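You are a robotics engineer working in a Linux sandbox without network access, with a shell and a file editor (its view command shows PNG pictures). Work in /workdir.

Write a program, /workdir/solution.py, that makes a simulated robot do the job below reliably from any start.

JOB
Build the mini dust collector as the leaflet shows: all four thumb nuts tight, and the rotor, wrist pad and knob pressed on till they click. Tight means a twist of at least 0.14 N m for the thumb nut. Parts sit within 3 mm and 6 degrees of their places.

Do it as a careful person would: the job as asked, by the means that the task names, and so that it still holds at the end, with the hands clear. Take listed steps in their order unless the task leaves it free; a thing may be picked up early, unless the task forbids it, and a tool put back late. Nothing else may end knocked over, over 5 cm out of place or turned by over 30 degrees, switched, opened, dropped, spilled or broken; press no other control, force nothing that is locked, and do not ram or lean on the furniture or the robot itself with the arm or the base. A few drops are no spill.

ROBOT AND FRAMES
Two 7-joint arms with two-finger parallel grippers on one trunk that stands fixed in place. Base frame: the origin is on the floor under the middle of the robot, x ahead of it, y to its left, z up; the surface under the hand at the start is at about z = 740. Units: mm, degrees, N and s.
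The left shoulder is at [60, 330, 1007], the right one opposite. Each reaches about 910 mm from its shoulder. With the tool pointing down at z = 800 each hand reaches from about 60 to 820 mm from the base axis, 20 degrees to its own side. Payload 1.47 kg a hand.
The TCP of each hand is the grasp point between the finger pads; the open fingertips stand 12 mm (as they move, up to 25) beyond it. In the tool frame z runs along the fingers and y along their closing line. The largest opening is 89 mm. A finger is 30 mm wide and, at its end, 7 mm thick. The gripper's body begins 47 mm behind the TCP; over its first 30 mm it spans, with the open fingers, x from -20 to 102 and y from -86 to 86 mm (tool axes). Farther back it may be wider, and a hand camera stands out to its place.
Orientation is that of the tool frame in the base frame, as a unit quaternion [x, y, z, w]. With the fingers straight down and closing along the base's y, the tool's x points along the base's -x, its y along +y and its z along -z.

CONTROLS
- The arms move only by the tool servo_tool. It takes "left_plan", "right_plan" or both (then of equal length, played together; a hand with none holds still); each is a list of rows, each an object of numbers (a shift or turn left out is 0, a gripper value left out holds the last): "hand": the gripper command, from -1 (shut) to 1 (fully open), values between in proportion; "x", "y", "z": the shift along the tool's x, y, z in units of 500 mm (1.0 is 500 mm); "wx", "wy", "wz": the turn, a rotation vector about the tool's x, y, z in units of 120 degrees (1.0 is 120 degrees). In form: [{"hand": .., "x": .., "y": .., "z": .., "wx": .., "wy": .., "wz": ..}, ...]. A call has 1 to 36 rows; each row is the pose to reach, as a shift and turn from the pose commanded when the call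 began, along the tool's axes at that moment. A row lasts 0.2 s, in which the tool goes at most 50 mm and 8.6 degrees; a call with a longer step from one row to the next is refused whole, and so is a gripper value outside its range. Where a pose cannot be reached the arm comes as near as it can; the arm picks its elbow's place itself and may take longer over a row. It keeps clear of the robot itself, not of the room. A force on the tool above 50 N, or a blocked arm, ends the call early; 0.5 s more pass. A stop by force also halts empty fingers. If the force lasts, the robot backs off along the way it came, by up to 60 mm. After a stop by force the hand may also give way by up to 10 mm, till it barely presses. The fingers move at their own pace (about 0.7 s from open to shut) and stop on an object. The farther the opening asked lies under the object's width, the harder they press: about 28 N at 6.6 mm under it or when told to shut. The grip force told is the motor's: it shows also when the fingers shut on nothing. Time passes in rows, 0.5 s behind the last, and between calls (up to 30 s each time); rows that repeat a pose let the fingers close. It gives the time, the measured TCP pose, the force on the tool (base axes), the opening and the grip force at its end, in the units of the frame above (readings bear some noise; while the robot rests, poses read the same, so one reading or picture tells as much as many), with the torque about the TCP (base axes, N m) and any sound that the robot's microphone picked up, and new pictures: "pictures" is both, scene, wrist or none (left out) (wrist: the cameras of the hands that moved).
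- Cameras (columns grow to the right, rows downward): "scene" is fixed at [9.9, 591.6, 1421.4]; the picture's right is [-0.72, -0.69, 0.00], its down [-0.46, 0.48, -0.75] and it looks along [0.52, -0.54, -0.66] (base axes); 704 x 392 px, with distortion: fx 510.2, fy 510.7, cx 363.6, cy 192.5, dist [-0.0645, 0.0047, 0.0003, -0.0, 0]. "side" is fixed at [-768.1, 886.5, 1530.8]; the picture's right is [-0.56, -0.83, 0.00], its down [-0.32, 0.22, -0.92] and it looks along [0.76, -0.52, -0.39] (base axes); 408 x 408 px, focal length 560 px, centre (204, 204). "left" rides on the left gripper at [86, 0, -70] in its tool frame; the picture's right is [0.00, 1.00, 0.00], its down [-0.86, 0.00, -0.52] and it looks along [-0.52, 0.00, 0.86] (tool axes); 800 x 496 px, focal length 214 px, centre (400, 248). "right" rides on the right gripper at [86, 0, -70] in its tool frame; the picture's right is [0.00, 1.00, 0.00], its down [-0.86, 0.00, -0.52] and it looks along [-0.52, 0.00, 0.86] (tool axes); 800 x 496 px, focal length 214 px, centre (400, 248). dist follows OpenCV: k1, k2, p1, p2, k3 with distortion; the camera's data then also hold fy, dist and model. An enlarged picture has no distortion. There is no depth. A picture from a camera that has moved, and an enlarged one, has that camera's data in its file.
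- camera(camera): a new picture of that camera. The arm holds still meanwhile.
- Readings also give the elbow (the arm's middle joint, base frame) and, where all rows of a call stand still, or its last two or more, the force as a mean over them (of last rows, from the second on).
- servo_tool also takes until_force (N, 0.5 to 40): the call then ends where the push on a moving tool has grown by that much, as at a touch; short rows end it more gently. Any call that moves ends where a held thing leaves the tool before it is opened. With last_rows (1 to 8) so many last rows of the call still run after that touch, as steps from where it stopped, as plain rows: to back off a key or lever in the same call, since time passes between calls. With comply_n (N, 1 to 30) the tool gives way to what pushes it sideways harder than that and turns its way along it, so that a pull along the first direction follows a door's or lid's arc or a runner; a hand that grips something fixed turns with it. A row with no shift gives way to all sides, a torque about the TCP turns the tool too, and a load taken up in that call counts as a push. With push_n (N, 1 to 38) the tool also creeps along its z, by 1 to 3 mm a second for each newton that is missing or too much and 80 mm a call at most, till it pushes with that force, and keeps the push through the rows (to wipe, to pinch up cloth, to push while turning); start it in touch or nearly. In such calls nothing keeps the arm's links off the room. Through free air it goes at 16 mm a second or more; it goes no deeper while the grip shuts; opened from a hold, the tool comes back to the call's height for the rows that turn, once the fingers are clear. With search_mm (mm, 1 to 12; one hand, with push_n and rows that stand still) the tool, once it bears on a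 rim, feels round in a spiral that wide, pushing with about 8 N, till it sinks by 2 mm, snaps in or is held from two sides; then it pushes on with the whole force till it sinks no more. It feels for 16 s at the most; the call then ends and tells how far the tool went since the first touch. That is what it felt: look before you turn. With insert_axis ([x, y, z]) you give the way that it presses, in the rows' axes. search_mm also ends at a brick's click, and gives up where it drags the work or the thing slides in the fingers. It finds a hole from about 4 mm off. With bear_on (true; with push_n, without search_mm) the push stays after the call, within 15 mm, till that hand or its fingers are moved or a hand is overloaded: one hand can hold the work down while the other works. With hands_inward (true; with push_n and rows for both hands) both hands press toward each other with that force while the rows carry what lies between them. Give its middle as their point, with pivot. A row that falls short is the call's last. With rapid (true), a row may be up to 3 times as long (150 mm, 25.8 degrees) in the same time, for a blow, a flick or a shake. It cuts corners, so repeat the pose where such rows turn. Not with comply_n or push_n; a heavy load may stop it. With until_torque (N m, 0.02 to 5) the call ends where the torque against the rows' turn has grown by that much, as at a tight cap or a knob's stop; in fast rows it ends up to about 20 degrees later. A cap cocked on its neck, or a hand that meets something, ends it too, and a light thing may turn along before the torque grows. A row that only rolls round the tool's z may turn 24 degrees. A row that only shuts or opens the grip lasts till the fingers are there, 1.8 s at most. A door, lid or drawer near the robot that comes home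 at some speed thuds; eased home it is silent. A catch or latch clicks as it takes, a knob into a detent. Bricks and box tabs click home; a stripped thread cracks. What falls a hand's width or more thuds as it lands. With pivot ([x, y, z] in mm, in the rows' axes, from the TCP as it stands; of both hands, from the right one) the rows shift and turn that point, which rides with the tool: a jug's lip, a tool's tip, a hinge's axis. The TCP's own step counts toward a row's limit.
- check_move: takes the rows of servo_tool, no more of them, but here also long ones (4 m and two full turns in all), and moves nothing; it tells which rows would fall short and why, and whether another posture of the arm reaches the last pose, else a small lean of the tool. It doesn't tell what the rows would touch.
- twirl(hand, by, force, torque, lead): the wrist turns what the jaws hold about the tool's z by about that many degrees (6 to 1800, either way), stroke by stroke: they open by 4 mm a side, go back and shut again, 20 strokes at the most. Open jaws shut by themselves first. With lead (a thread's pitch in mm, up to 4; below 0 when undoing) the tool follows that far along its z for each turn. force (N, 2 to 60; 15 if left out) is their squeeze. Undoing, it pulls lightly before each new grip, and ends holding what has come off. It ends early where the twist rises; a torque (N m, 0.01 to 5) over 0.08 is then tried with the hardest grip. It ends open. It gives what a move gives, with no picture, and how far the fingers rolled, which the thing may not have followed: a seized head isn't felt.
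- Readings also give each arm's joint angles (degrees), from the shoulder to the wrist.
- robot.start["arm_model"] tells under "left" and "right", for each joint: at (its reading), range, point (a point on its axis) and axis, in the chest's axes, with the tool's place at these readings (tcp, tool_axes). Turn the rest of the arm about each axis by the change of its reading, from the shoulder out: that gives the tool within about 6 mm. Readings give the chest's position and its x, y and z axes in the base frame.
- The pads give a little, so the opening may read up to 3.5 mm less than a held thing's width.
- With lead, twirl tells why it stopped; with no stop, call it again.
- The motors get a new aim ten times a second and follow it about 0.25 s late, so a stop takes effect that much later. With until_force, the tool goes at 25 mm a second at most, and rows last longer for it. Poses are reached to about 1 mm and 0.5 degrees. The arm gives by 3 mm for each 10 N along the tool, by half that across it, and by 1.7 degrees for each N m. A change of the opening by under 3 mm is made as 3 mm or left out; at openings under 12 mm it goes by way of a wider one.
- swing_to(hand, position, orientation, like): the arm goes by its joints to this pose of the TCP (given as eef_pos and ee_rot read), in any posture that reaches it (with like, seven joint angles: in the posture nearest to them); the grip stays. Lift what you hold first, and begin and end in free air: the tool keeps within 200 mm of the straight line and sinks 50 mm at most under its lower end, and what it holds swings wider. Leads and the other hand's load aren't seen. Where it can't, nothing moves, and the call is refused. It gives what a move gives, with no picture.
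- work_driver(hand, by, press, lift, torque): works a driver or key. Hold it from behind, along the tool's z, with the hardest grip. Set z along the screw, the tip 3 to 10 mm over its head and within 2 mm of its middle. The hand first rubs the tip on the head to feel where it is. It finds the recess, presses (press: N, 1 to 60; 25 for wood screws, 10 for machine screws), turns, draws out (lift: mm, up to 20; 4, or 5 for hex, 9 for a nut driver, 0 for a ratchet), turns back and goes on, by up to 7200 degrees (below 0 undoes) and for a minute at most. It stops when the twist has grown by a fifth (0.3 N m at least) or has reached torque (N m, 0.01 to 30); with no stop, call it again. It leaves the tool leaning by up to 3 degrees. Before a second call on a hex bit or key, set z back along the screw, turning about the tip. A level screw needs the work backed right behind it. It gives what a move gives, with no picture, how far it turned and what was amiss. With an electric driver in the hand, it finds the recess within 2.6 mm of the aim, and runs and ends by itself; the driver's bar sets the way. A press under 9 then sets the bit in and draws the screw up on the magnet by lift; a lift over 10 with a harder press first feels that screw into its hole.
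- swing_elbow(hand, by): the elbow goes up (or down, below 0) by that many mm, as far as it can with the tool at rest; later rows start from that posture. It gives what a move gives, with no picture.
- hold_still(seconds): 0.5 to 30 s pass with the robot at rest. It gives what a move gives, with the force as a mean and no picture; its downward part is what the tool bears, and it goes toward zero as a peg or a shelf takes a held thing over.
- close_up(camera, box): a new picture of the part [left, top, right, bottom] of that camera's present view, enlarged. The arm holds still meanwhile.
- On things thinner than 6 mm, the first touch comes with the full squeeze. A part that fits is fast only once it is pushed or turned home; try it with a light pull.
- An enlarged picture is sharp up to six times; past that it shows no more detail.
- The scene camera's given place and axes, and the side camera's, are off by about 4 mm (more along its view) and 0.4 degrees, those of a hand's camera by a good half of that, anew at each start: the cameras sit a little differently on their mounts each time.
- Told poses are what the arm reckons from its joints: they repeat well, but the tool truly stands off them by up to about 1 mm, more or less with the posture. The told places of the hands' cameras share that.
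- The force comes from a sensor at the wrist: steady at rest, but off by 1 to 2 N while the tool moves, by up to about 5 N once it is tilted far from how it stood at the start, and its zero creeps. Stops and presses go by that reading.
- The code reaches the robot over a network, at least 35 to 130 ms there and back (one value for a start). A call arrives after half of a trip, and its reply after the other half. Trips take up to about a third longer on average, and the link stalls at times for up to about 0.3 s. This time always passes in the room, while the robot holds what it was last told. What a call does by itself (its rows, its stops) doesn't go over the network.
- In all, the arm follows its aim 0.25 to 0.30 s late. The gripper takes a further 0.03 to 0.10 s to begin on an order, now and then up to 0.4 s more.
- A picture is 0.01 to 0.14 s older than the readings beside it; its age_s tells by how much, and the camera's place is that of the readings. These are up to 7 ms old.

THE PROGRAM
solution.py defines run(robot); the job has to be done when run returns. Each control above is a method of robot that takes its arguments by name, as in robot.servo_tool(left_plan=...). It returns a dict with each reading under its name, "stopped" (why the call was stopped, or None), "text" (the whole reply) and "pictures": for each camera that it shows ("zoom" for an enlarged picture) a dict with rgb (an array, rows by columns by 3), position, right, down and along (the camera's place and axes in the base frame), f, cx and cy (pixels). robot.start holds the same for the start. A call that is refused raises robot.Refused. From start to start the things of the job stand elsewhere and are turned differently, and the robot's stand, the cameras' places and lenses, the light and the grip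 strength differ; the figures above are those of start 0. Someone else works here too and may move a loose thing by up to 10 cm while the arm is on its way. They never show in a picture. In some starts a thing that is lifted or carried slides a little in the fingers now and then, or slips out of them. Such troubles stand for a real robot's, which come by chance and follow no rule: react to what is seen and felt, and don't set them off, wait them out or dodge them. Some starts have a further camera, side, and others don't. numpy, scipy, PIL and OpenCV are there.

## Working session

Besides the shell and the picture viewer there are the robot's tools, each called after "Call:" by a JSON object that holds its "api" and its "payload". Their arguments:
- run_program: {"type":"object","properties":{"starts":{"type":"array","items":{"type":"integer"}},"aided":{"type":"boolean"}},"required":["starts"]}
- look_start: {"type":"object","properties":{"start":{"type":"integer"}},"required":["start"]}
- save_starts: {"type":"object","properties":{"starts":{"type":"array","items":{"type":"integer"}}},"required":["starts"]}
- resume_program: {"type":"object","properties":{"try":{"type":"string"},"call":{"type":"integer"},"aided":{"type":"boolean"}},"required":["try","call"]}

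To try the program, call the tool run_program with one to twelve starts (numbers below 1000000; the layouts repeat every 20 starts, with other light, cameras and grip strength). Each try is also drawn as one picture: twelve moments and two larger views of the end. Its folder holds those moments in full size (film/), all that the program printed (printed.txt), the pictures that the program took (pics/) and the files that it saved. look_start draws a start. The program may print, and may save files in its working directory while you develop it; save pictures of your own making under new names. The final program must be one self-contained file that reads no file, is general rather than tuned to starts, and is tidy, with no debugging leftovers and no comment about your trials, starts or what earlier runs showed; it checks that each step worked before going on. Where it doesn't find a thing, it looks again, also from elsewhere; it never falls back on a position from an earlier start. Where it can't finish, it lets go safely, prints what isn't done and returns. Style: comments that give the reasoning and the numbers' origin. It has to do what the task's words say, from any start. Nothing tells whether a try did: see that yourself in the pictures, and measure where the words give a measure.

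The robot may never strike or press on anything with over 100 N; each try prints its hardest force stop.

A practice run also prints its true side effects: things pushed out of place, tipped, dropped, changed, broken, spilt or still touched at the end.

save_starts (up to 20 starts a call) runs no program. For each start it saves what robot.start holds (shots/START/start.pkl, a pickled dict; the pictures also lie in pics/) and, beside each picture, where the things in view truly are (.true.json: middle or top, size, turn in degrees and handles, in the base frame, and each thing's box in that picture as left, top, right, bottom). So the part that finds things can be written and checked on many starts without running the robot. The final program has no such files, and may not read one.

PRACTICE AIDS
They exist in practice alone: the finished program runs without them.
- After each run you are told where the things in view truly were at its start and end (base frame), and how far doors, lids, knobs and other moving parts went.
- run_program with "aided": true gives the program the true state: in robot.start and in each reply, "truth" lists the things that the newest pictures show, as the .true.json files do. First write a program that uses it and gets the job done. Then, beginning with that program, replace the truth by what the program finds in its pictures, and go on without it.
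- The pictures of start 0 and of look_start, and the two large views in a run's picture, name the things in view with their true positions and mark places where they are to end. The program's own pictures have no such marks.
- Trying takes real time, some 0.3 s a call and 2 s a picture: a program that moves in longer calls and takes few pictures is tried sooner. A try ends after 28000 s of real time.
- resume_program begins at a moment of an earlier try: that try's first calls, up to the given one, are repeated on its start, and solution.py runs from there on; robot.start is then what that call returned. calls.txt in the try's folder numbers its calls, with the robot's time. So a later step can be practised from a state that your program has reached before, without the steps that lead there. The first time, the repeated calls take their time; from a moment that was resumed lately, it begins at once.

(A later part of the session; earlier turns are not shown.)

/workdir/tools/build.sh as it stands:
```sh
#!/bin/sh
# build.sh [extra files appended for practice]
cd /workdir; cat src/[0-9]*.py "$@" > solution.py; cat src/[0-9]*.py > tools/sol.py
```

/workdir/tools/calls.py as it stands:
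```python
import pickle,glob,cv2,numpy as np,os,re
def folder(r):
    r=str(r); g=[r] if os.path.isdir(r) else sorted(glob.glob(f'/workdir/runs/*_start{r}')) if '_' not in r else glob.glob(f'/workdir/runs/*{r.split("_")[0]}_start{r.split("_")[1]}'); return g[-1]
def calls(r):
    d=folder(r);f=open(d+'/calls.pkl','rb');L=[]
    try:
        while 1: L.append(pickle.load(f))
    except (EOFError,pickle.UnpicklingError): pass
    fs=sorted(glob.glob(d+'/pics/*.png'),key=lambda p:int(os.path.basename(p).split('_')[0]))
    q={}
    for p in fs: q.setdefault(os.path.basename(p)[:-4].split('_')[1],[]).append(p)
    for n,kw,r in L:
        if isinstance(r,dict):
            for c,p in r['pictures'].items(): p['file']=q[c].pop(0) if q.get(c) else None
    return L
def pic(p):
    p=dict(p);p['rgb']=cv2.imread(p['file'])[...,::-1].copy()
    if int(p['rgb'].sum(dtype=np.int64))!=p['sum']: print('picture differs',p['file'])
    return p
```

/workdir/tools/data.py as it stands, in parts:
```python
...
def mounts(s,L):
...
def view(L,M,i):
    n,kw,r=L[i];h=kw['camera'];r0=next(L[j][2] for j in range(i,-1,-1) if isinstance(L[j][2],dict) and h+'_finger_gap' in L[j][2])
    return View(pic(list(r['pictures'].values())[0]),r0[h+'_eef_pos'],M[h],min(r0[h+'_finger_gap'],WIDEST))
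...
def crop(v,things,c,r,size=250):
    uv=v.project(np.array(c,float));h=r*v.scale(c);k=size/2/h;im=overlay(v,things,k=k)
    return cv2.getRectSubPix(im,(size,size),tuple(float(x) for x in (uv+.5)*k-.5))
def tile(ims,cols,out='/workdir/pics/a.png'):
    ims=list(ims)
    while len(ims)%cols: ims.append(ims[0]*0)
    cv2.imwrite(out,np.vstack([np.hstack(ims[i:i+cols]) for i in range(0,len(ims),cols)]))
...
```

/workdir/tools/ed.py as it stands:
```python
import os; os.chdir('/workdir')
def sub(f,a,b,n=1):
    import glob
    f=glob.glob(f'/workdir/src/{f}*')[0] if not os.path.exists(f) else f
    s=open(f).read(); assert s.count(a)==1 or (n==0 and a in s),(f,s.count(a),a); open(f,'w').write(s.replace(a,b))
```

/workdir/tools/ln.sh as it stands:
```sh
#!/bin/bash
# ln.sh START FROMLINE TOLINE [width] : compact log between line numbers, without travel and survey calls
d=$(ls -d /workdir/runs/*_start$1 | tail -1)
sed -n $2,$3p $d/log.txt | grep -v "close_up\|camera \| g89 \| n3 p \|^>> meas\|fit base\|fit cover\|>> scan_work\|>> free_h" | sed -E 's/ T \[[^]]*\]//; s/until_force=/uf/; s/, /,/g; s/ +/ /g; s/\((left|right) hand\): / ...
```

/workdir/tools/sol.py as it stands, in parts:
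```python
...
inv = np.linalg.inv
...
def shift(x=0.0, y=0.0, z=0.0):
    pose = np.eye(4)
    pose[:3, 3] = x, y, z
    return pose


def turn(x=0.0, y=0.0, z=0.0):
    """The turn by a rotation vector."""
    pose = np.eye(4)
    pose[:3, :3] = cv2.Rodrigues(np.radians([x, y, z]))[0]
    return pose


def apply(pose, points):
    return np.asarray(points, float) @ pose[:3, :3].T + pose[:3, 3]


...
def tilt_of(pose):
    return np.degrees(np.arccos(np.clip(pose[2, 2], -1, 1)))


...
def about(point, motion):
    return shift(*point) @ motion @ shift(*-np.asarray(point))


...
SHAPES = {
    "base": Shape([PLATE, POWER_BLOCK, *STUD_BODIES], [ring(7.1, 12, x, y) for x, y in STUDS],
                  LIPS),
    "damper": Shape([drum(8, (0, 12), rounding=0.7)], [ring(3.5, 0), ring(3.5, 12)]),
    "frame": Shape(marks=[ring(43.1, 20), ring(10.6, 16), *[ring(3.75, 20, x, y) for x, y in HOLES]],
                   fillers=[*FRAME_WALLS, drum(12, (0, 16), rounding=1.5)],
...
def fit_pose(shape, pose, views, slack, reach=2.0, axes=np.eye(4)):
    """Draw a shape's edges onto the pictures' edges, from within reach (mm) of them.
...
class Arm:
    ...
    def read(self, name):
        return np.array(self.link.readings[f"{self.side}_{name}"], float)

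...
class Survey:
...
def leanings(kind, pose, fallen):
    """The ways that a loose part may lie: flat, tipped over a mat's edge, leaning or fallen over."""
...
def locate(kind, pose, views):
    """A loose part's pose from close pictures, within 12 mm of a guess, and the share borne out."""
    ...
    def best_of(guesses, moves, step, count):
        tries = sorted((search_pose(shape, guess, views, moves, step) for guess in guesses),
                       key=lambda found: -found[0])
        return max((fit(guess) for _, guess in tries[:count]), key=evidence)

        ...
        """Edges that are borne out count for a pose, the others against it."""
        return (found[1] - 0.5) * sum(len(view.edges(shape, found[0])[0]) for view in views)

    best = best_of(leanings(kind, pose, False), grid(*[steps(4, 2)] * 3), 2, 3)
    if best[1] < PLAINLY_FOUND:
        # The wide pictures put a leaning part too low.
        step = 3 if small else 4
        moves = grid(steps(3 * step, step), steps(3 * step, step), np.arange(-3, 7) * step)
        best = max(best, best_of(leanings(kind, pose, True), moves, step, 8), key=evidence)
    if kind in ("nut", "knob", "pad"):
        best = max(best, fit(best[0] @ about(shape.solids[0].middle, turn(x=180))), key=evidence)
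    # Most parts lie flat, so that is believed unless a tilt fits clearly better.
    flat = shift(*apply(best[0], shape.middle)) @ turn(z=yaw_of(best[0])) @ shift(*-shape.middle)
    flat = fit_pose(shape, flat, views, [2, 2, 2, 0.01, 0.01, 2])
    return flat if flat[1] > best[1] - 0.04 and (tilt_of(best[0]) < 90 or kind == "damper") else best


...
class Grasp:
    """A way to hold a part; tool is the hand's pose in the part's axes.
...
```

```bash
cd /workdir && export PYTHONPATH=$PYTHONPATH:tools && sh tools/ln.sh 258 873 944 150; cat tools/pl.py; python tools/pl.py 330 258:871 258:896 258:916 258:936 258:975 
```

```text
>> take_hold nut left cost11.2 p0 o0 open33 [497.87 193.62 775. ] y-165.0 t180.0 cpu100
#575 l n13 g33 p [497.8,193.6,853.8] y-164.9 t0.1 q37 F [1.2,-0.3,-0.6] gap 32.7 0.2
#576 l n13 uf4 p [497.6,193.6,791.0] y-164.8 t0.0 q42 F [1.4,-0.2,-0.7] gap 32.7 0.0
 fit nut [498.1 193.41 761.52] y-147.7 t179.2 d [ 0.34 -0.19 0.1 ] [-0. 0.4 -0. ] s0.95 n262 R[172.8 50. 1.2]
#581 l n7 uf3 p [498.4,193.1,775.8] y-164.8 t0.5 q44 F [1.1,-0.4,-0.4] gap 32.7 0.1
#582 l n5 g0 p [498.8,193.6,775.8] y-164.8 t0.4 q43 F [1.0,-0.1,-0.5] gap 21.9 27.8
>> put_down left cpu100
#583 l n8 p [529.9,189.8,799.6] y160.0 t0.1 q10 F [1.1,-0.2,-0.9] gap 21.9 27.5
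#584 l n3 uf4 p [529.8,189.7,784.6] y160.1 t0.1 q11 F [1.1,-0.2,-0.8] gap 21.9 27.8
#585 l n6 uf3 p [530.0,190.2,776.4] y160.1 t0.1 q12 F [1.2,-0.4,-0.9] gap 21.9 27.9
#586 l n2 g38 p [529.9,190.2,776.3] y160.1 t0.1 q12 F [1.0,-0.1,-0.5] gap 38.1 0.1
>> scan nut cpu101
#589 l n20 p [356.6,463.3,982.9] y-54.4 t0.1 q89 F [1.2,-0.2,-0.8] gap 88.3 0.0
#590 l n5 p [330.0,529.5,1001.5] y-23.5 t0.1 q109 F [1.3,-0.3,-0.7] gap 88.3 0.1
#591 l swing_to position=[330.0,529.5,1001.5] orientation=[0.204,0.979,0.0,0.001] like=[-36.4740074473145,-20.0,0.0,130.0,0.0,70.0,119.90519475983609]
 locate nut [529.65 190.18 760.8 ] y144.5 t179.2 moved 14.7 s0.85 R[-170.7 54.7 0.3]
>> take_hold nut left cost9.0 p-180 o0 open36 [529.64 190.02 772.36] y84.9 t179.2 cpu103
#595 l n12 g36 p [530.0,190.5,853.5] y85.1 t0.6 q-74 F [1.0,-0.3,-0.7] gap 36.5 0.0
#596 l n13 uf4 p [529.5,190.3,790.8] y85.1 t0.9 q-70 F [1.1,-0.4,-0.7] gap 36.5 0.0
 fit nut [529.93 190.48 760.91] y144.4 t179.6 d [0.26 0.24 0.11] [-0.4 0.1 -0. ] s0.87 n263 R[-171.1 54.9 0.3]
#600 l n7 uf3 p [529.9,189.9,773.2] y84.6 t0.5 q-70 F [1.1,-0.4,-0.5] gap 36.5 0.2
#601 l n5 g0 p [529.8,189.9,773.3] y85.1 t0.5 q-70 F [0.8,-0.1,-0.4] gap 21.6 28.0
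>> put_down left cpu103
#602 l n12 p [529.9,190.5,797.6] y160.0 t0.5 q-2 F [1.2,-0.5,-1.1] gap 21.6 27.9
#603 l n3 uf4 p [530.4,190.2,783.3] y159.9 t0.2 q-2 F [1.2,-0.3,-1.1] gap 21.6 27.7
#604 l n6 uf3 p [529.8,190.3,774.1] y159.9 t0.3 q-1 F [1.2,-0.4,-1.1] gap 21.6 28.1
#605 l n2 g38 p [529.9,190.2,774.3] y159.9 t0.3 q-1 F [1.2,-0.4,-0.6] gap 37.5 0.0
>> scan nut cpu103
 locate nut [529.81 190.33 761.02] y-21.3 t179.4 moved 0.8 s0.85 R[ 33.2 176.5 0.7]
>> take_hold nut left cost11.6 p-120 o-11 open36 [535.61 204.88 772.98] y68.0 t120.5 cpu105
#610 l n20 g36 p [535.7,204.4,858.2] y67.9 t41.6 q-130 F [2.2,-0.8,-0.5] gap 35.9 0.1
#611 l n4 g36 p [535.4,205.0,855.4] y68.1 t59.4 q-137 F [2.8,-0.7,-0.4] gap 35.9 0.1
#612 l n13 uf4 p [535.5,204.7,792.7] y68.0 t59.3 q-140 F [2.8,-1.0,-0.3] gap 35.9 0.1
 fit nut [530.31 190.6 760.98] y-21.3 t179.2 d [-0.49 0.28 -0.04] [ 0.1 -0.1 -0. ] s0.92 n262 R[ 33.2 176.4 0.9]
#615 l n9 uf3 p [535.8,205.4,772.7] y68.1 t59.4 q-142 F [2.7,-0.9,-0.4] gap 35.9 0.0
#616 l n5 g0 p [535.8,205.4,772.8] y68.1 t59.4 q-142 F [2.5,-0.9,-0.2] gap 21.3 28.1
>> put_down left cpu106
#617 l n16 p [528.2,174.9,803.1] y80.0 t15.3 q-61 F [0.9,0.2,-1.3] gap 21.3 27.5
#618 l n4 uf4 p [527.1,174.8,786.6] y80.0 t15.2 q-60 F [1.0,0.0,-1.2] gap 21.3 27.5
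#619 l n6 uf3 p [527.0,175.2,779.1] y80.0 t14.8 q-61 F [0.2,0.6,0.9] gap 21.3 27.6
#620 l n2 g37 p [526.9,175.2,778.0] y80.0 t14.8 q-61 F [0.9,0.1,-0.9] gap 37.3 0.1
>> scan nut cpu106
 locate nut [533.5 193.91 748.74] y72.2 t41.9 moved 17.8 s0.55 R[ 10.3 -44. 74.5]
>> take_hold nut left cost3.3 p0 o-9 open36 [525.93 184.12 776.01] y-127.7 t138.1 cpu109
#625 l n20 g36 p [525.9,183.9,856.3] y-127.7 t12.1 q82 F [1.1,-0.1,-1.1] gap 35.9 0.1
#626 l n6 g36 p [526.2,183.7,857.1] y-127.7 t42.0 q122 F [0.8,0.7,-1.6] gap 35.9 0.1
#627 l n12 uf4 p [525.7,184.2,801.6] y-127.8 t41.9 q128 F [1.0,0.5,-1.4] gap 35.9 0.1
 fit nut [533.18 193.43 748.73] y71.9 t41.9 d [-0.35 0.54 -0.01] [-0.1 -0.1 -0.3] s0.44 n163 R[ 10.1 -44. 74.3]
!! TROUBLE take_hold the nut is no longer where it was
"""pl.py START:LINE ... : the last close-up before each log line (+k for an earlier one)"""
import sys
from data import *
ims=[]
for a in sys.argv[2:]:
    s,l,*k=a.split(':');ls=open(folder(s)+'/log.txt').read().split('\n')[:int(l)]
    i=[int(x.split()[0][1:]) for x in ls if ' close_up ' in x][-1-int((k or[0])[0])]
    im=cv2.imread(calls(s)[i][2]['pictures']['zoom']['file']);im=np.uint8(255*(im/255.)**.7);z=int(sys.argv[1]);f=z/max(im.shape[:2]);im=cv2.resize(im,None,fx=f,fy=f,interpolation=cv2.INTER_AREA)
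    o=np.zeros((z,z,3),np.uint8);o[:im.shape[0],:im.shape[1]]=im[:z,:z];cv2.putText(o,f'{s} #{i}',(5,15),0,.5,(0,255,255));ims.append(o)
tile(ims,min(len(ims),1500//int(sys.argv[1])))
```

View /workdir/pics/a.png

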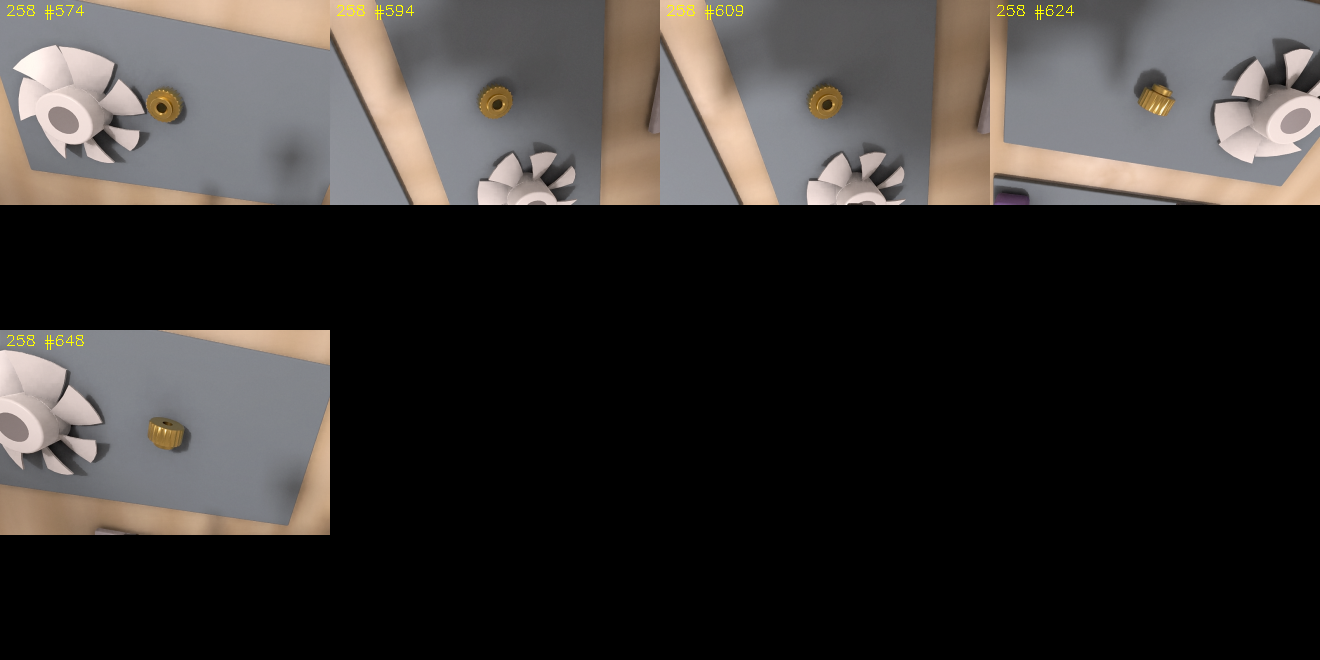

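```bash
cd /workdir && export PYTHONPATH=$PYTHONPATH:tools && sh tools/build.sh && python - <<'E'
from data import *
L=calls(258);M=mounts(258,L);V=[view(L,M,i) for i in(622,624)];W=[view(L,M,i) for i in(646,648)]
S=SHAPES['nut']
P,s=locate('nut',shift(528,186,746),W);print(apply(P,S.middle),s,tilt_of(P))
Q,s=fit_pose(S,P,V,[3,3,3,15,15,15]);print(apply(Q,S.middle),s,tilt_of(Q))
for d in ([0,0,0],[0,5,0],[3,8,2],[0,-5,0]):
    R,s=locate('nut',shift(*d)@P,V);print(d,apply(R,S.middle),round(s,2),tilt_of(R))
tile([crop(v,[(S,P)],apply(P,S.middle),28) for v in V+W+[view(L,M,628)]],5)
E
grep -n CORR runs/019_start258/log.txt
```

```text
[528.69 185.36 757.38] 0.9358288770053476 90.18160693947053
[528.63 185.63 757.55] 0.8393665158371041 89.75039497431682
[0, 0, 0] [528.64 185.62 757.57] 0.84 89.7559921216048
[0, 5, 0] [528.63 185.62 757.6 ] 0.86 89.73346993412436
[3, 8, 2] [528.64 185.61 757.61] 0.86 89.74078371618224
[0, -5, 0] [528.64 185.62 757.57] 0.85 89.78755521154879
54:CORR right -0.31201080274411197
63:CORR right -0.7038967156220224
76:CORR left -0.9660080665676105
```

```bash
cd /workdir && export PYTHONPATH=$PYTHONPATH:tools && cat > /tmp/q.py <<'E'
from data import *
L=calls(258);M=mounts(258,L);V=[view(L,M,i) for i in(622,624)];W=[view(L,M,i) for i in(646,648)]
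S=SHAPES['nut'];rng=np.random.default_rng(0)
for X in (V,W):
  for k in range(10):
    t=time.time();R,s=locate('nut',shift(*(np.array([528.6,185.6,749.5])+rng.normal(0,1.5,3)))@turn(z=rng.random()*360),X);print((round(s,2),round(tilt_of(R)),round(time.time()-t)),end=' ')
  print()
E
python /tmp/q.py | sed 's/np.float64//g'
```

```text
((0.85), 90, 0) ((0.85), 90, 0) ((0.85), 90, 0) ((0.84), 90, 0) ((0.84), 90, 0) ((0.85), 90, 0) ((0.84), 90, 0) ((0.86), 90, 0) ((0.85), 90, 0) ((0.85), 90, 0) 
((0.93), 90, 0) ((0.93), 90, 0) ((0.93), 90, 0) ((0.93), 90, 0) ((0.94), 90, 2) ((0.94), 90, 0) ((0.94), 90, 0) ((0.94), 90, 0) ((0.92), 90, 0) ((0.93), 90, 0) 
```

```bash
cd /workdir && export PYTHONPATH=$PYTHONPATH:tools && cat > /tmp/q.py <<'E'
from data import *
L=calls(258);M=mounts(258,L);V=[view(L,M,i) for i in(622,624)]
S=SHAPES['nut'];rng=np.random.default_rng(0)
r=L[619][2];P=shift(*r['left_eef_pos']);P[:3,:3]=Rotation.from_quat(r['left_ee_rot']).as_matrix()
g=Grasp((0,0,10),22,0,0,-120,-11);G=P@inv(g.tool);print(apply(G,S.middle),tilt_of(G),G[:3,3])
for k in range(30):
    R,s=locate('nut',shift(*rng.normal(0,1*(k>0),3))@G,V);print(f'{s:.2f}/{tilt_of(R):.0f}',end=' ')
E
python /tmp/q.py; sed -n 927,937p runs/019_start258/log.txt | cut -c1-120; sed -n 845,866p runs/019_start258/log.txt | grep find
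```

```text
[529.56 189.97 758.7 ] 105.16889176914225 [528.22 182.37 760.79]
0.85/90 0.86/90 0.85/90 0.85/90 0.86/90 0.85/90 0.85/90 0.86/90 0.85/90 0.83/90 0.85/90 0.85/90 0.85/90 0.86/90 0.81/90 0.84/90 0.83/90 0.85/90 0.85/90 0.85/90 0.86/90 0.86/90 0.85/90 0.85/90 0.85/90 0.83/90 0.85/90 0.85/90 0.84/90 0.85/90 >> put_down left  cpu106
#617 1199.1s l n16 p [528.2, 174.9, 803.1] y80.0 t15.3 q-61 F [0.9, 0.2, -1.3] T [-0.01, 0.13, 0.01] gap 21.3 27.5
#618 1200.5s l n4 until_force=4 p [527.1, 174.8, 786.6] y80.0 t15.2 q-60 F [1.0, 0.0, -1.2] T [0.01, 0.15, 0.02] gap 21.
#619 1202.3s l n6 until_force=3 p [527.0, 175.2, 779.1] y80.0 t14.8 q-61 F [0.2, 0.6, 0.9] T [0.07, 0.14, 0.04] gap 21.3
#620 1203.8s l n2 g37 p [526.9, 175.2, 778.0] y80.0 t14.8 q-61 F [0.9, 0.1, -0.9] T [0.01, 0.13, 0.02] gap 37.3 0.1
>> scan nut cpu106
#621 1206.1s l n8 g89 p [466.9, 209.6, 855.1] y100.3 t0.2 q-63 F [1.6, -0.5, -0.8] T [0.06, 0.25, -0.01] gap 88.8 0.0
#622 close_up left [236, 104, 415, 283]
#623 1207.9s l n5 g89 p [581.3, 230.0, 854.5] y100.2 t0.3 q-70 F [1.4, 0.0, -0.8] T [0.0, 0.22, -0.01] gap 88.8 0.1
#624 close_up left [383, 104, 562, 283]
   locate nut [533.5  193.91 748.74] y72.2 t41.9 moved 17.8 s0.55 R[ 10.3 -44.   74.5]
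   find cover [ 587. -163.  779.]
   find filter [ 411. -384.  753.]
   find pad [623. 336. 753.]
   find grille [ 570. -366.  754.]
   find rotor [442. 180. 760.]
   find nut [498. 194. 751.]
   find knob [586. 336. 754.]
```

```bash
cd /workdir && export PYTHONPATH=$PYTHONPATH:tools && cat >> /tmp/q.py <<'E'
print()
for k in range(100):
    d=rng.normal(0,2.5,3);R,s=locate('nut',about(apply(G,S.middle),turn(z=rng.normal(0,5)))@shift(*d)@G,V)
    if s<.75: print(f'{s:.2f}/{tilt_of(R):.0f}',d,end=' ')
E
sed -i 's/for k in range(30)/for k in range(0)/' /tmp/q.py; time python /tmp/q.py
```

```text
[529.56 189.97 758.7 ] 105.16889176914225 [528.22 182.37 760.79]

0.51/153 [ 1.07  1.74 -2.96] 0.52/35 [-1.65  2.34  0.12] 0.53/37 [-3.19  1.58  1.45] 0.53/33 [ 1.26  2.47 -0.41] 0.51/35 [1.97 2.11 0.19] 0.54/37 [ 0.9   3.31 -0.03] 0.57/42 [ 3.51  2.88 -5.91] 0.59/46 [-3.68  2.57 -4.84] 0.53/37 [-1.18  3.44  0.34] 0.53/40 [-1.97  1.45 -0.49] 0.55/37 [ 3.01  3.98 -3.14] 0.52/37 [ 4.4   0.5  -0.96] 0.52/34 [-7.34  0.29 -2.68] 0.54/141 [-1.6   1.83 -2.93] 0.52/41 [ 4.23  1.56 -3.82] 0.54/42 [2.36 1.8  0.57] 
real	1m58.115s
user	1m57.728s
sys	0m0.300s
```

```bash
cd /workdir && export PYTHONPATH=$PYTHONPATH:tools && cat tools/t7.py && (python tools/t7.py '017_*' > /tmp/t7_old.txt 2>&1 &) ; sleep 5; python - <<'E'
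from ed import *
sub('55',"best_of(leanings(kind, pose, True), moves, step, 8)","best_of(leanings(kind, pose, True), moves, step, 40)")
E
sh tools/build.sh; time python /tmp/q.py; cat /tmp/t7_old.txt
```

```text
"""locate on dropped parts"""
from ev import *
ims=[]
def things_of(e):
    out=[]
    for t in e['T']:
        if t is e['t'] or t['tilt']>5: continue
        k=KIND[t['name']];out.append(Thing(k,shift(*t['centre'][:2],t['foot_top_z'][0])@turn(z=t['yaw'])))
    return out
if __name__=='__main__':
  for e in events(sys.argv[1]):
    if len(sys.argv)>2 and e['id'] not in sys.argv[2:] and e['kind'] not in sys.argv[2:]: continue
    V=best_pair(e);k=e['kind'];t=e['t'];sh=SHAPES[k]
    if not V: print(e['id'],k,'no pair');continue
    f=[np.array([float(x) for x in m.split()]) for m in re.findall(r'\[(.*?)\]',e['found'][0])]
    c=min(f,key=lambda x:norm(x-t['centre']))
    if norm(c-t['centre'])>40: c=np.array(t['centre'])
    P=shift(*c)@turn(z=t['yaw']+3)@shift(*-sh.middle)
    for v in V: v.mind(things_of(e),c,sh.radius)
    t0=time.time();Q,s=locate(k,P,V);d=apply(Q,sh.middle)-t['centre'];dt=tilt_of(Q)-t['tilt']
    if k=='damper': dt=min(abs(dt),abs(180-tilt_of(Q)-t['tilt']))
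    bad=norm(d)>3.5 or abs(dt)>7 or s<.7
    if bad or time.time()-t0>3 or len(sys.argv)>2: print(e['id'],k,'t',t['tilt'],f'-> {tilt_of(Q):.0f} d{d.round(1)} s{s:.2f} {time.time()-t0:.0f}s','BAD'*int(bad),flush=True)
    if bad: ims+=[crop(v,[(sh,Q)],t['centre'],sh.radius*1.2+12) for v in V]
  if ims: tile(ims,6)
[529.56 189.97 758.7 ] 105.16889176914225 [528.22 182.37 760.79]

0.55/73 [-1.18  3.44  0.34] 0.56/156 [ 3.01  3.98 -3.14] 224:1460 grille no pair
224:1544 grille no pair
225:1653 cover t 20 -> 19 d[ 0.2 -0.2  0. ] s0.99 7s 
226:693 nut t 57 -> 58 d[ 0.6 -0.2  0.3] s0.89 3s 
226:1310 cover t 26 -> 26 d[ 0.5 -0.3 -0.6] s0.97 8s 
229:533 frame t 36 -> 36 d[ 0.  -0.9 -0.3] s0.93 7s 
232:1409 grille no pair
238:134 damper t 90 -> 81 d[-0.6  0.7  1.6] s0.71 2s BAD
238:1250 nut t 86 -> 143 d[ 1.6 -1.7  2.6] s0.69 4s BAD
238:1404 rotor no pair
238:1595 cover t 16 -> 16 d[ 0.1 -0.4  0.1] s0.98 8s 
239:1181 nut t 0 -> 0 d[-15.   0. -32.] s0.00 1s BAD
real	2m36.276s
user	2m35.305s
sys	0m0.248s
```

```bash
cd /workdir && export PYTHONPATH=$PYTHONPATH:tools && timeout 570 python tools/t7.py '017_*' | grep -v "no pair"
```

```text
225:1525 rotor t 11 -> 11 d[-0.1 -1.2  0.1] s0.71 5s 
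225:1653 cover t 20 -> 19 d[ 0.2 -0.2  0. ] s0.99 12s 
226:693 nut t 57 -> 58 d[ 0.6 -0.2  0.3] s0.89 6s 
226:1310 cover t 26 -> 26 d[ 0.5 -0.3 -0.6] s0.97 16s 
229:533 frame t 36 -> 36 d[ 0.  -0.9 -0.3] s0.93 12s 
238:134 damper t 90 -> 90 d[ 0.1 -0.1  0.7] s0.81 4s 
238:942 nut t 180 -> 178 d[-0.   0.5  0.3] s0.81 4s 
238:1250 nut t 86 -> 143 d[ 1.6 -1.7  2.6] s0.69 7s BAD
238:1595 cover t 16 -> 16 d[ 0.1 -0.4  0.1] s0.98 15s 
239:1181 nut t 0 -> 0 d[-15.   0. -32.] s0.00 1s BAD
```

```bash
cd /workdir && cat > tools/lint.py <<'E'
import ast,re,sys,collections
src=open('/workdir/tools/sol.py').read();T=ast.parse(src)
words=collections.Counter()
for n in ast.walk(T):
    if isinstance(n,ast.Name) and isinstance(n.ctx,ast.Load): words[n.id]+=1
    if isinstance(n,ast.Attribute) and isinstance(n.ctx,ast.Load): words[n.attr]+=1
for n in ast.walk(T):
    nm=n.name if isinstance(n,(ast.FunctionDef,ast.ClassDef)) else n.id if isinstance(n,ast.Name) and isinstance(n.ctx,ast.Store) else n.attr if isinstance(n,ast.Attribute) and isinstance(n.ctx,ast.Store) else None
    if nm and not words[nm] and not nm.startswith('_'): print('unused',nm,n.lineno)
    if isinstance(n,ast.FunctionDef):
        used={m.id for m in ast.walk(n) if isinstance(m,ast.Name) and isinstance(m.ctx,ast.Load)}
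        for a in [a.arg for a in n.args.args]+[m.id for m in ast.walk(n) if isinstance(m,ast.Name) and isinstance(m.ctx,ast.Store)]:
            if a not in used and a not in('self','_'): print('unused local',a,'in',n.name)
L=src.split('\n');print(len(L),'lines;',{w:sum(len(l)>w for l in L) for w in(100,105,110,115,120)})
E
python tools/lint.py
```

```text
unused rays 346
unused local shape in edges
1988 lines; {100: 68, 105: 31, 110: 7, 115: 1, 120: 0}
```

```bash
cd /workdir && cat tools/ed.py tools/build.sh && awk 'length>100 {print substr(FILENAME,5,2)":"FNR":"$0}' src/[0-9]*.py
```

```text
import os; os.chdir('/workdir')
def sub(f,a,b,n=1):
    import glob
    f=glob.glob(f'/workdir/src/{f}*')[0] if not os.path.exists(f) else f
    s=open(f).read(); assert s.count(a)==1 or (n==0 and a in s),(f,s.count(a),a); open(f,'w').write(s.replace(a,b))
#!/bin/sh
# build.sh [extra files appended for practice]
cd /workdir; cat src/[0-9]*.py "$@" > solution.py; cat src/[0-9]*.py > tools/sol.py
20:147:    "frame": Shape(marks=[ring(43.1, 20), ring(10.6, 16), *[ring(3.75, 20, x, y) for x, y in HOLES]],
20:151:                 [ring(3.1, 16), ring(10.57, 16)], soles=[ring(3.1, 0.8), ring(6.5, 0), ring(10.57, 3.7)]),
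20:164:    "pad": Shape([box(42 * BOTH, 15 * BOTH, (0, 16.3), 3.75)], soles=[rectangle(25.5 * BOTH, 4.5 * BOTH, 0)]),
30:71:        lens = np.array([[self.focal, 0, self.centre[0]], [0, self.focal, self.centre[1]], [0, 0, 1]])
30:74:                                   tuple(MAP_SIZE[::-1] // 2), flags=cv2.INTER_LINEAR | cv2.WARP_INVERSE_MAP)
30:128:        across, along = (norm(sample(tones, pixels + blur * way) - sample(tones, pixels - blur * way),
30:181:            step = np.linalg.solve(weighted @ slope + stiffness, weighted @ miss - stiffness @ change)
40:105:        return span, roll, max(0, span - ARM_SPAN, ARM_FOLD - span, 6 - bend, abs(roll) - WIDEST_ROLL,
40:127:        like = (-self.sign * self.outward(self.pose[:3, 3]), -20, 0, 130, 0, 70, self.sign * self.roll(self.pose))
40:129:                       orientation=self.read("ee_rot").tolist(), like=[float(angle) for angle in like])
50:39:        bodies = [apply(thing.pose, body.points + body.rounding * np.sign(body.points - body.middle))
50:60:        # Picks that failed, finds that a close look did not bear out, and parts last known off the ground.
50:75:        return next(thing for kind in ("cover", "base") for thing in self.of_kind(kind) if thing.built_in)
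55:51:    "knob": ([0], [("ivory", circle(10, 16)), ("copper", spot(5, 16))], [("ivory", circle(22, 16))]),
55:114:            return cv2.filter2D(maps[colour, points[0, 2]], -1, kernel, borderType=cv2.BORDER_REPLICATE)
55:149:                guesses += self.guesses(kind, known, TABLE + height, count, table * np.max(perches, axis=0))
55:152:            guesses = [(merit * (0.3 if kind in SMALL and relief.headroom(pose[None, :3, 3], 0) < -9 else 1), pose)
55:155:        guesses = sorted(((merit * 0.4 ** sum(norm((pose[:3, 3] - place)[:2]) < 15 for place in doubts), pose)
55:190:        # The table stands square to the robot. Streaks of the floor look like it, but are too small to count.
55:204:    """The ways that a loose part may lie: flat, tipped over a mat's edge, leaning or fallen over."""
55:212:        turns = [tip @ turn(z=yaw) for tip in tippings(range(0, 46, 9), 9) for yaw in doubtful_yaws(kind, 6)]
55:249:    return flat if flat[1] > best[1] - 0.04 and (tilt_of(best[0]) < 90 or kind == "damper") else best
60:29:        spots += [*(halfway + circle(90, 0, count=6)[1:]), *(goal[:3, 3] + circle(110, 0, count=10)[1:])]
60:48:            # What slips in the open is easily picked up again; not so among things or off the table.
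60:76:        poses = [down(apply(shift(*point) @ turn(z=yaw), eye + [0, side * 0.33 * distance, 0]), yaw, pitch)
70:3:# ---------------------------------------------------------------- the steps, and how to hold each part
70:25:        """How high a part's foot is over the seat, given its pose there; a box's at its highest side."""
70:30:        return norm(pose[:2, 3]) < 2.5 and tilt_of(pose) < 5 and self.height(pose) < self.resting - 0.5
70:34:    *[Step(f"damper {n}", "damper", "base", (*stud, 12), 42, 28, 45) for n, stud in enumerate(STUDS, 1)],
70:36:    *[Step(f"thumb nut {n}", "nut", "base", (*stud, 44), 10, 8, 0) for n, stud in enumerate(STUDS, 1)],
70:77:        self.tool = down(point, yaw, pitch) @ turn(z=roll) @ shift(-offset, 0, overlap - fingertip(width))
70:96:        grasps = [Grasp(shape.middle, shape.size[2], yaw, depth, 90, offset, roll) for yaw, _ in lines
70:109:              for yaw in range(0, 360, 15) for way in itertools.product((3, 0), steps(30, 30), steps(12, 6))]
70:115:    return np.vstack([WRIST.surface] + [hand_shape(round(min(gap, WIDEST))).surface for gap in gaps])
70:139:        poses = [shift(*thing.pose[:3, 3]) @ turn(z=bearing(thing.pose[:3, 2])) @ turn(y=tilt_of(thing.pose))]
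70:142:    failed = [pick for pick in scene.failed_picks if norm(apply(pick.pose, thing.shape.middle) - thing.middle) < 15]
70:143:    ways = [*itertools.product(grasps_of(thing.kind), poses), *(pinches(thing) if thing.kind in SMALL else [])]
70:197:    roomy = np.minimum(cv2.distanceTransform(1 - taken, cv2.DIST_L2, 5), scene.inland - 30) > max(radius + 12, 44)
70:203:    spots = [spot for spot in spots if all(320 < norm((spot - arm.shoulder)[:2]) < 675 for arm in arms)]
70:217:            stances.append((cost + abs(pitch) / 100, shift(*-apply(stance, thing.shape.middle)) @ stance))
70:222:    """The cost and the hand's pose for putting a picked part down, if that costs less than a limit."""
70:224:    for (cost, stance), spot, yaw in itertools.product(stances_of(thing, grasp), spots, range(0, 360, 20)):
70:233:            cost += abs(pose[:2, 2] @ unit((spot - arm.shoulder)[:2])) + 1 + pose[:2, 2] @ thing.pose[:2, 2]
70:236:            fall = max(0, 1 - relief.headroom(apply(hand, hand_surface(grasp.width, grasp.width + 12)), 6))
70:260:    """The pick and resting pose that bring a step's part to hand; if it's hemmed in, a neighbour's."""
70:262:    relief = Relief(scene.mats, [thing for thing in scene.things if thing not in scene.loose(step.kind)])
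70:277:    """Where a stroke of the wrist over a point begins, and how far it may turn clear of the leaflet."""
70:295:    """How to slide the base so that its studs are in reach, if possible of the arm beside the nuts."""
70:304:            if length and (relief.headroom(rim + way, 6) < 0 or scene.inland[cells_of(rim + way)].min() < 15):
70:306:            strains = {arm: np.array([arm.strain(down(stud, arm.outward(stud) + 180)) for stud in studs + way])
70:309:                                                     for arm, strain in strains.items()], axis=0), 50).sum()
80:72:            scene.things = [thing for thing in scene.things if thing.built_in or thing.kind == "leaflet"]
80:75:                for found in survey.find(scene, work.kind, scene.of_kind("leaflet"), 1, work.pose[2, 3]):
80:114:                  and not (other.measured or other.built_in) and norm(other.middle - thing.middle) < 50]
80:143:        for reach, step, yaws in ((4, 2, steps(2, 2)), (24, 3, np.add.outer([0, 180], steps(12, 3)).ravel())):
80:160:        return min((host @ seat for seat in step.seats), key=lambda seat: norm(rotvec(inv(seat) @ near)))
80:168:        _, pose = search_pose(part.shape, seat, views, grid([0], [0], np.arange(-2, step.mouth + 2)), 1)
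80:181:# it along y, so x is the less sure. Each move scatters by 0.4 mm, so the same aim is worth repeating.
80:211:            _, seen = search_pose(thing.shape, thing.pose, [view], grid(steps(3, 1), steps(3, 1), [0]), 1)
80:247:        view = self.picture(arm, part, apply(arm.pose @ arm.hold, part.shape.middle), part.shape.radius + 14)
80:251:        pose, share = fit_pose(part.shape, view.tool @ hold, [view], [1, 0.3, 0.12, 1, 2, 0.5], 2, view.tool)
80:253:        _, slid = max((search_pose(part.shape, view.tool @ swing @ hold, [view], grid([0], [0], steps(9, 1)), 1)
80:264:        """Find what a held part goes onto. Here the camera errs as the hand does, so that drops out."""
80:268:            _, pose = search_pose(host.shape, host.pose, [view], grid(moves, moves, [0]), 1.5, moves)
80:269:            fits.append(fit_pose(host.shape, pose, [view], [1, 1, 0.5, 0.01, 0.01, 0.3 + reach / 6]))
80:299:        """Slide the base by its power block, with that end raised a little so that it can't dig in."""
80:322:            choices = [found for found in (picks(scene, self.arms, part) for part in parts) if found]
80:523:    print("Not done: " + ", ".join(step.name for step in left) if left else "The dust collector is built.")
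```

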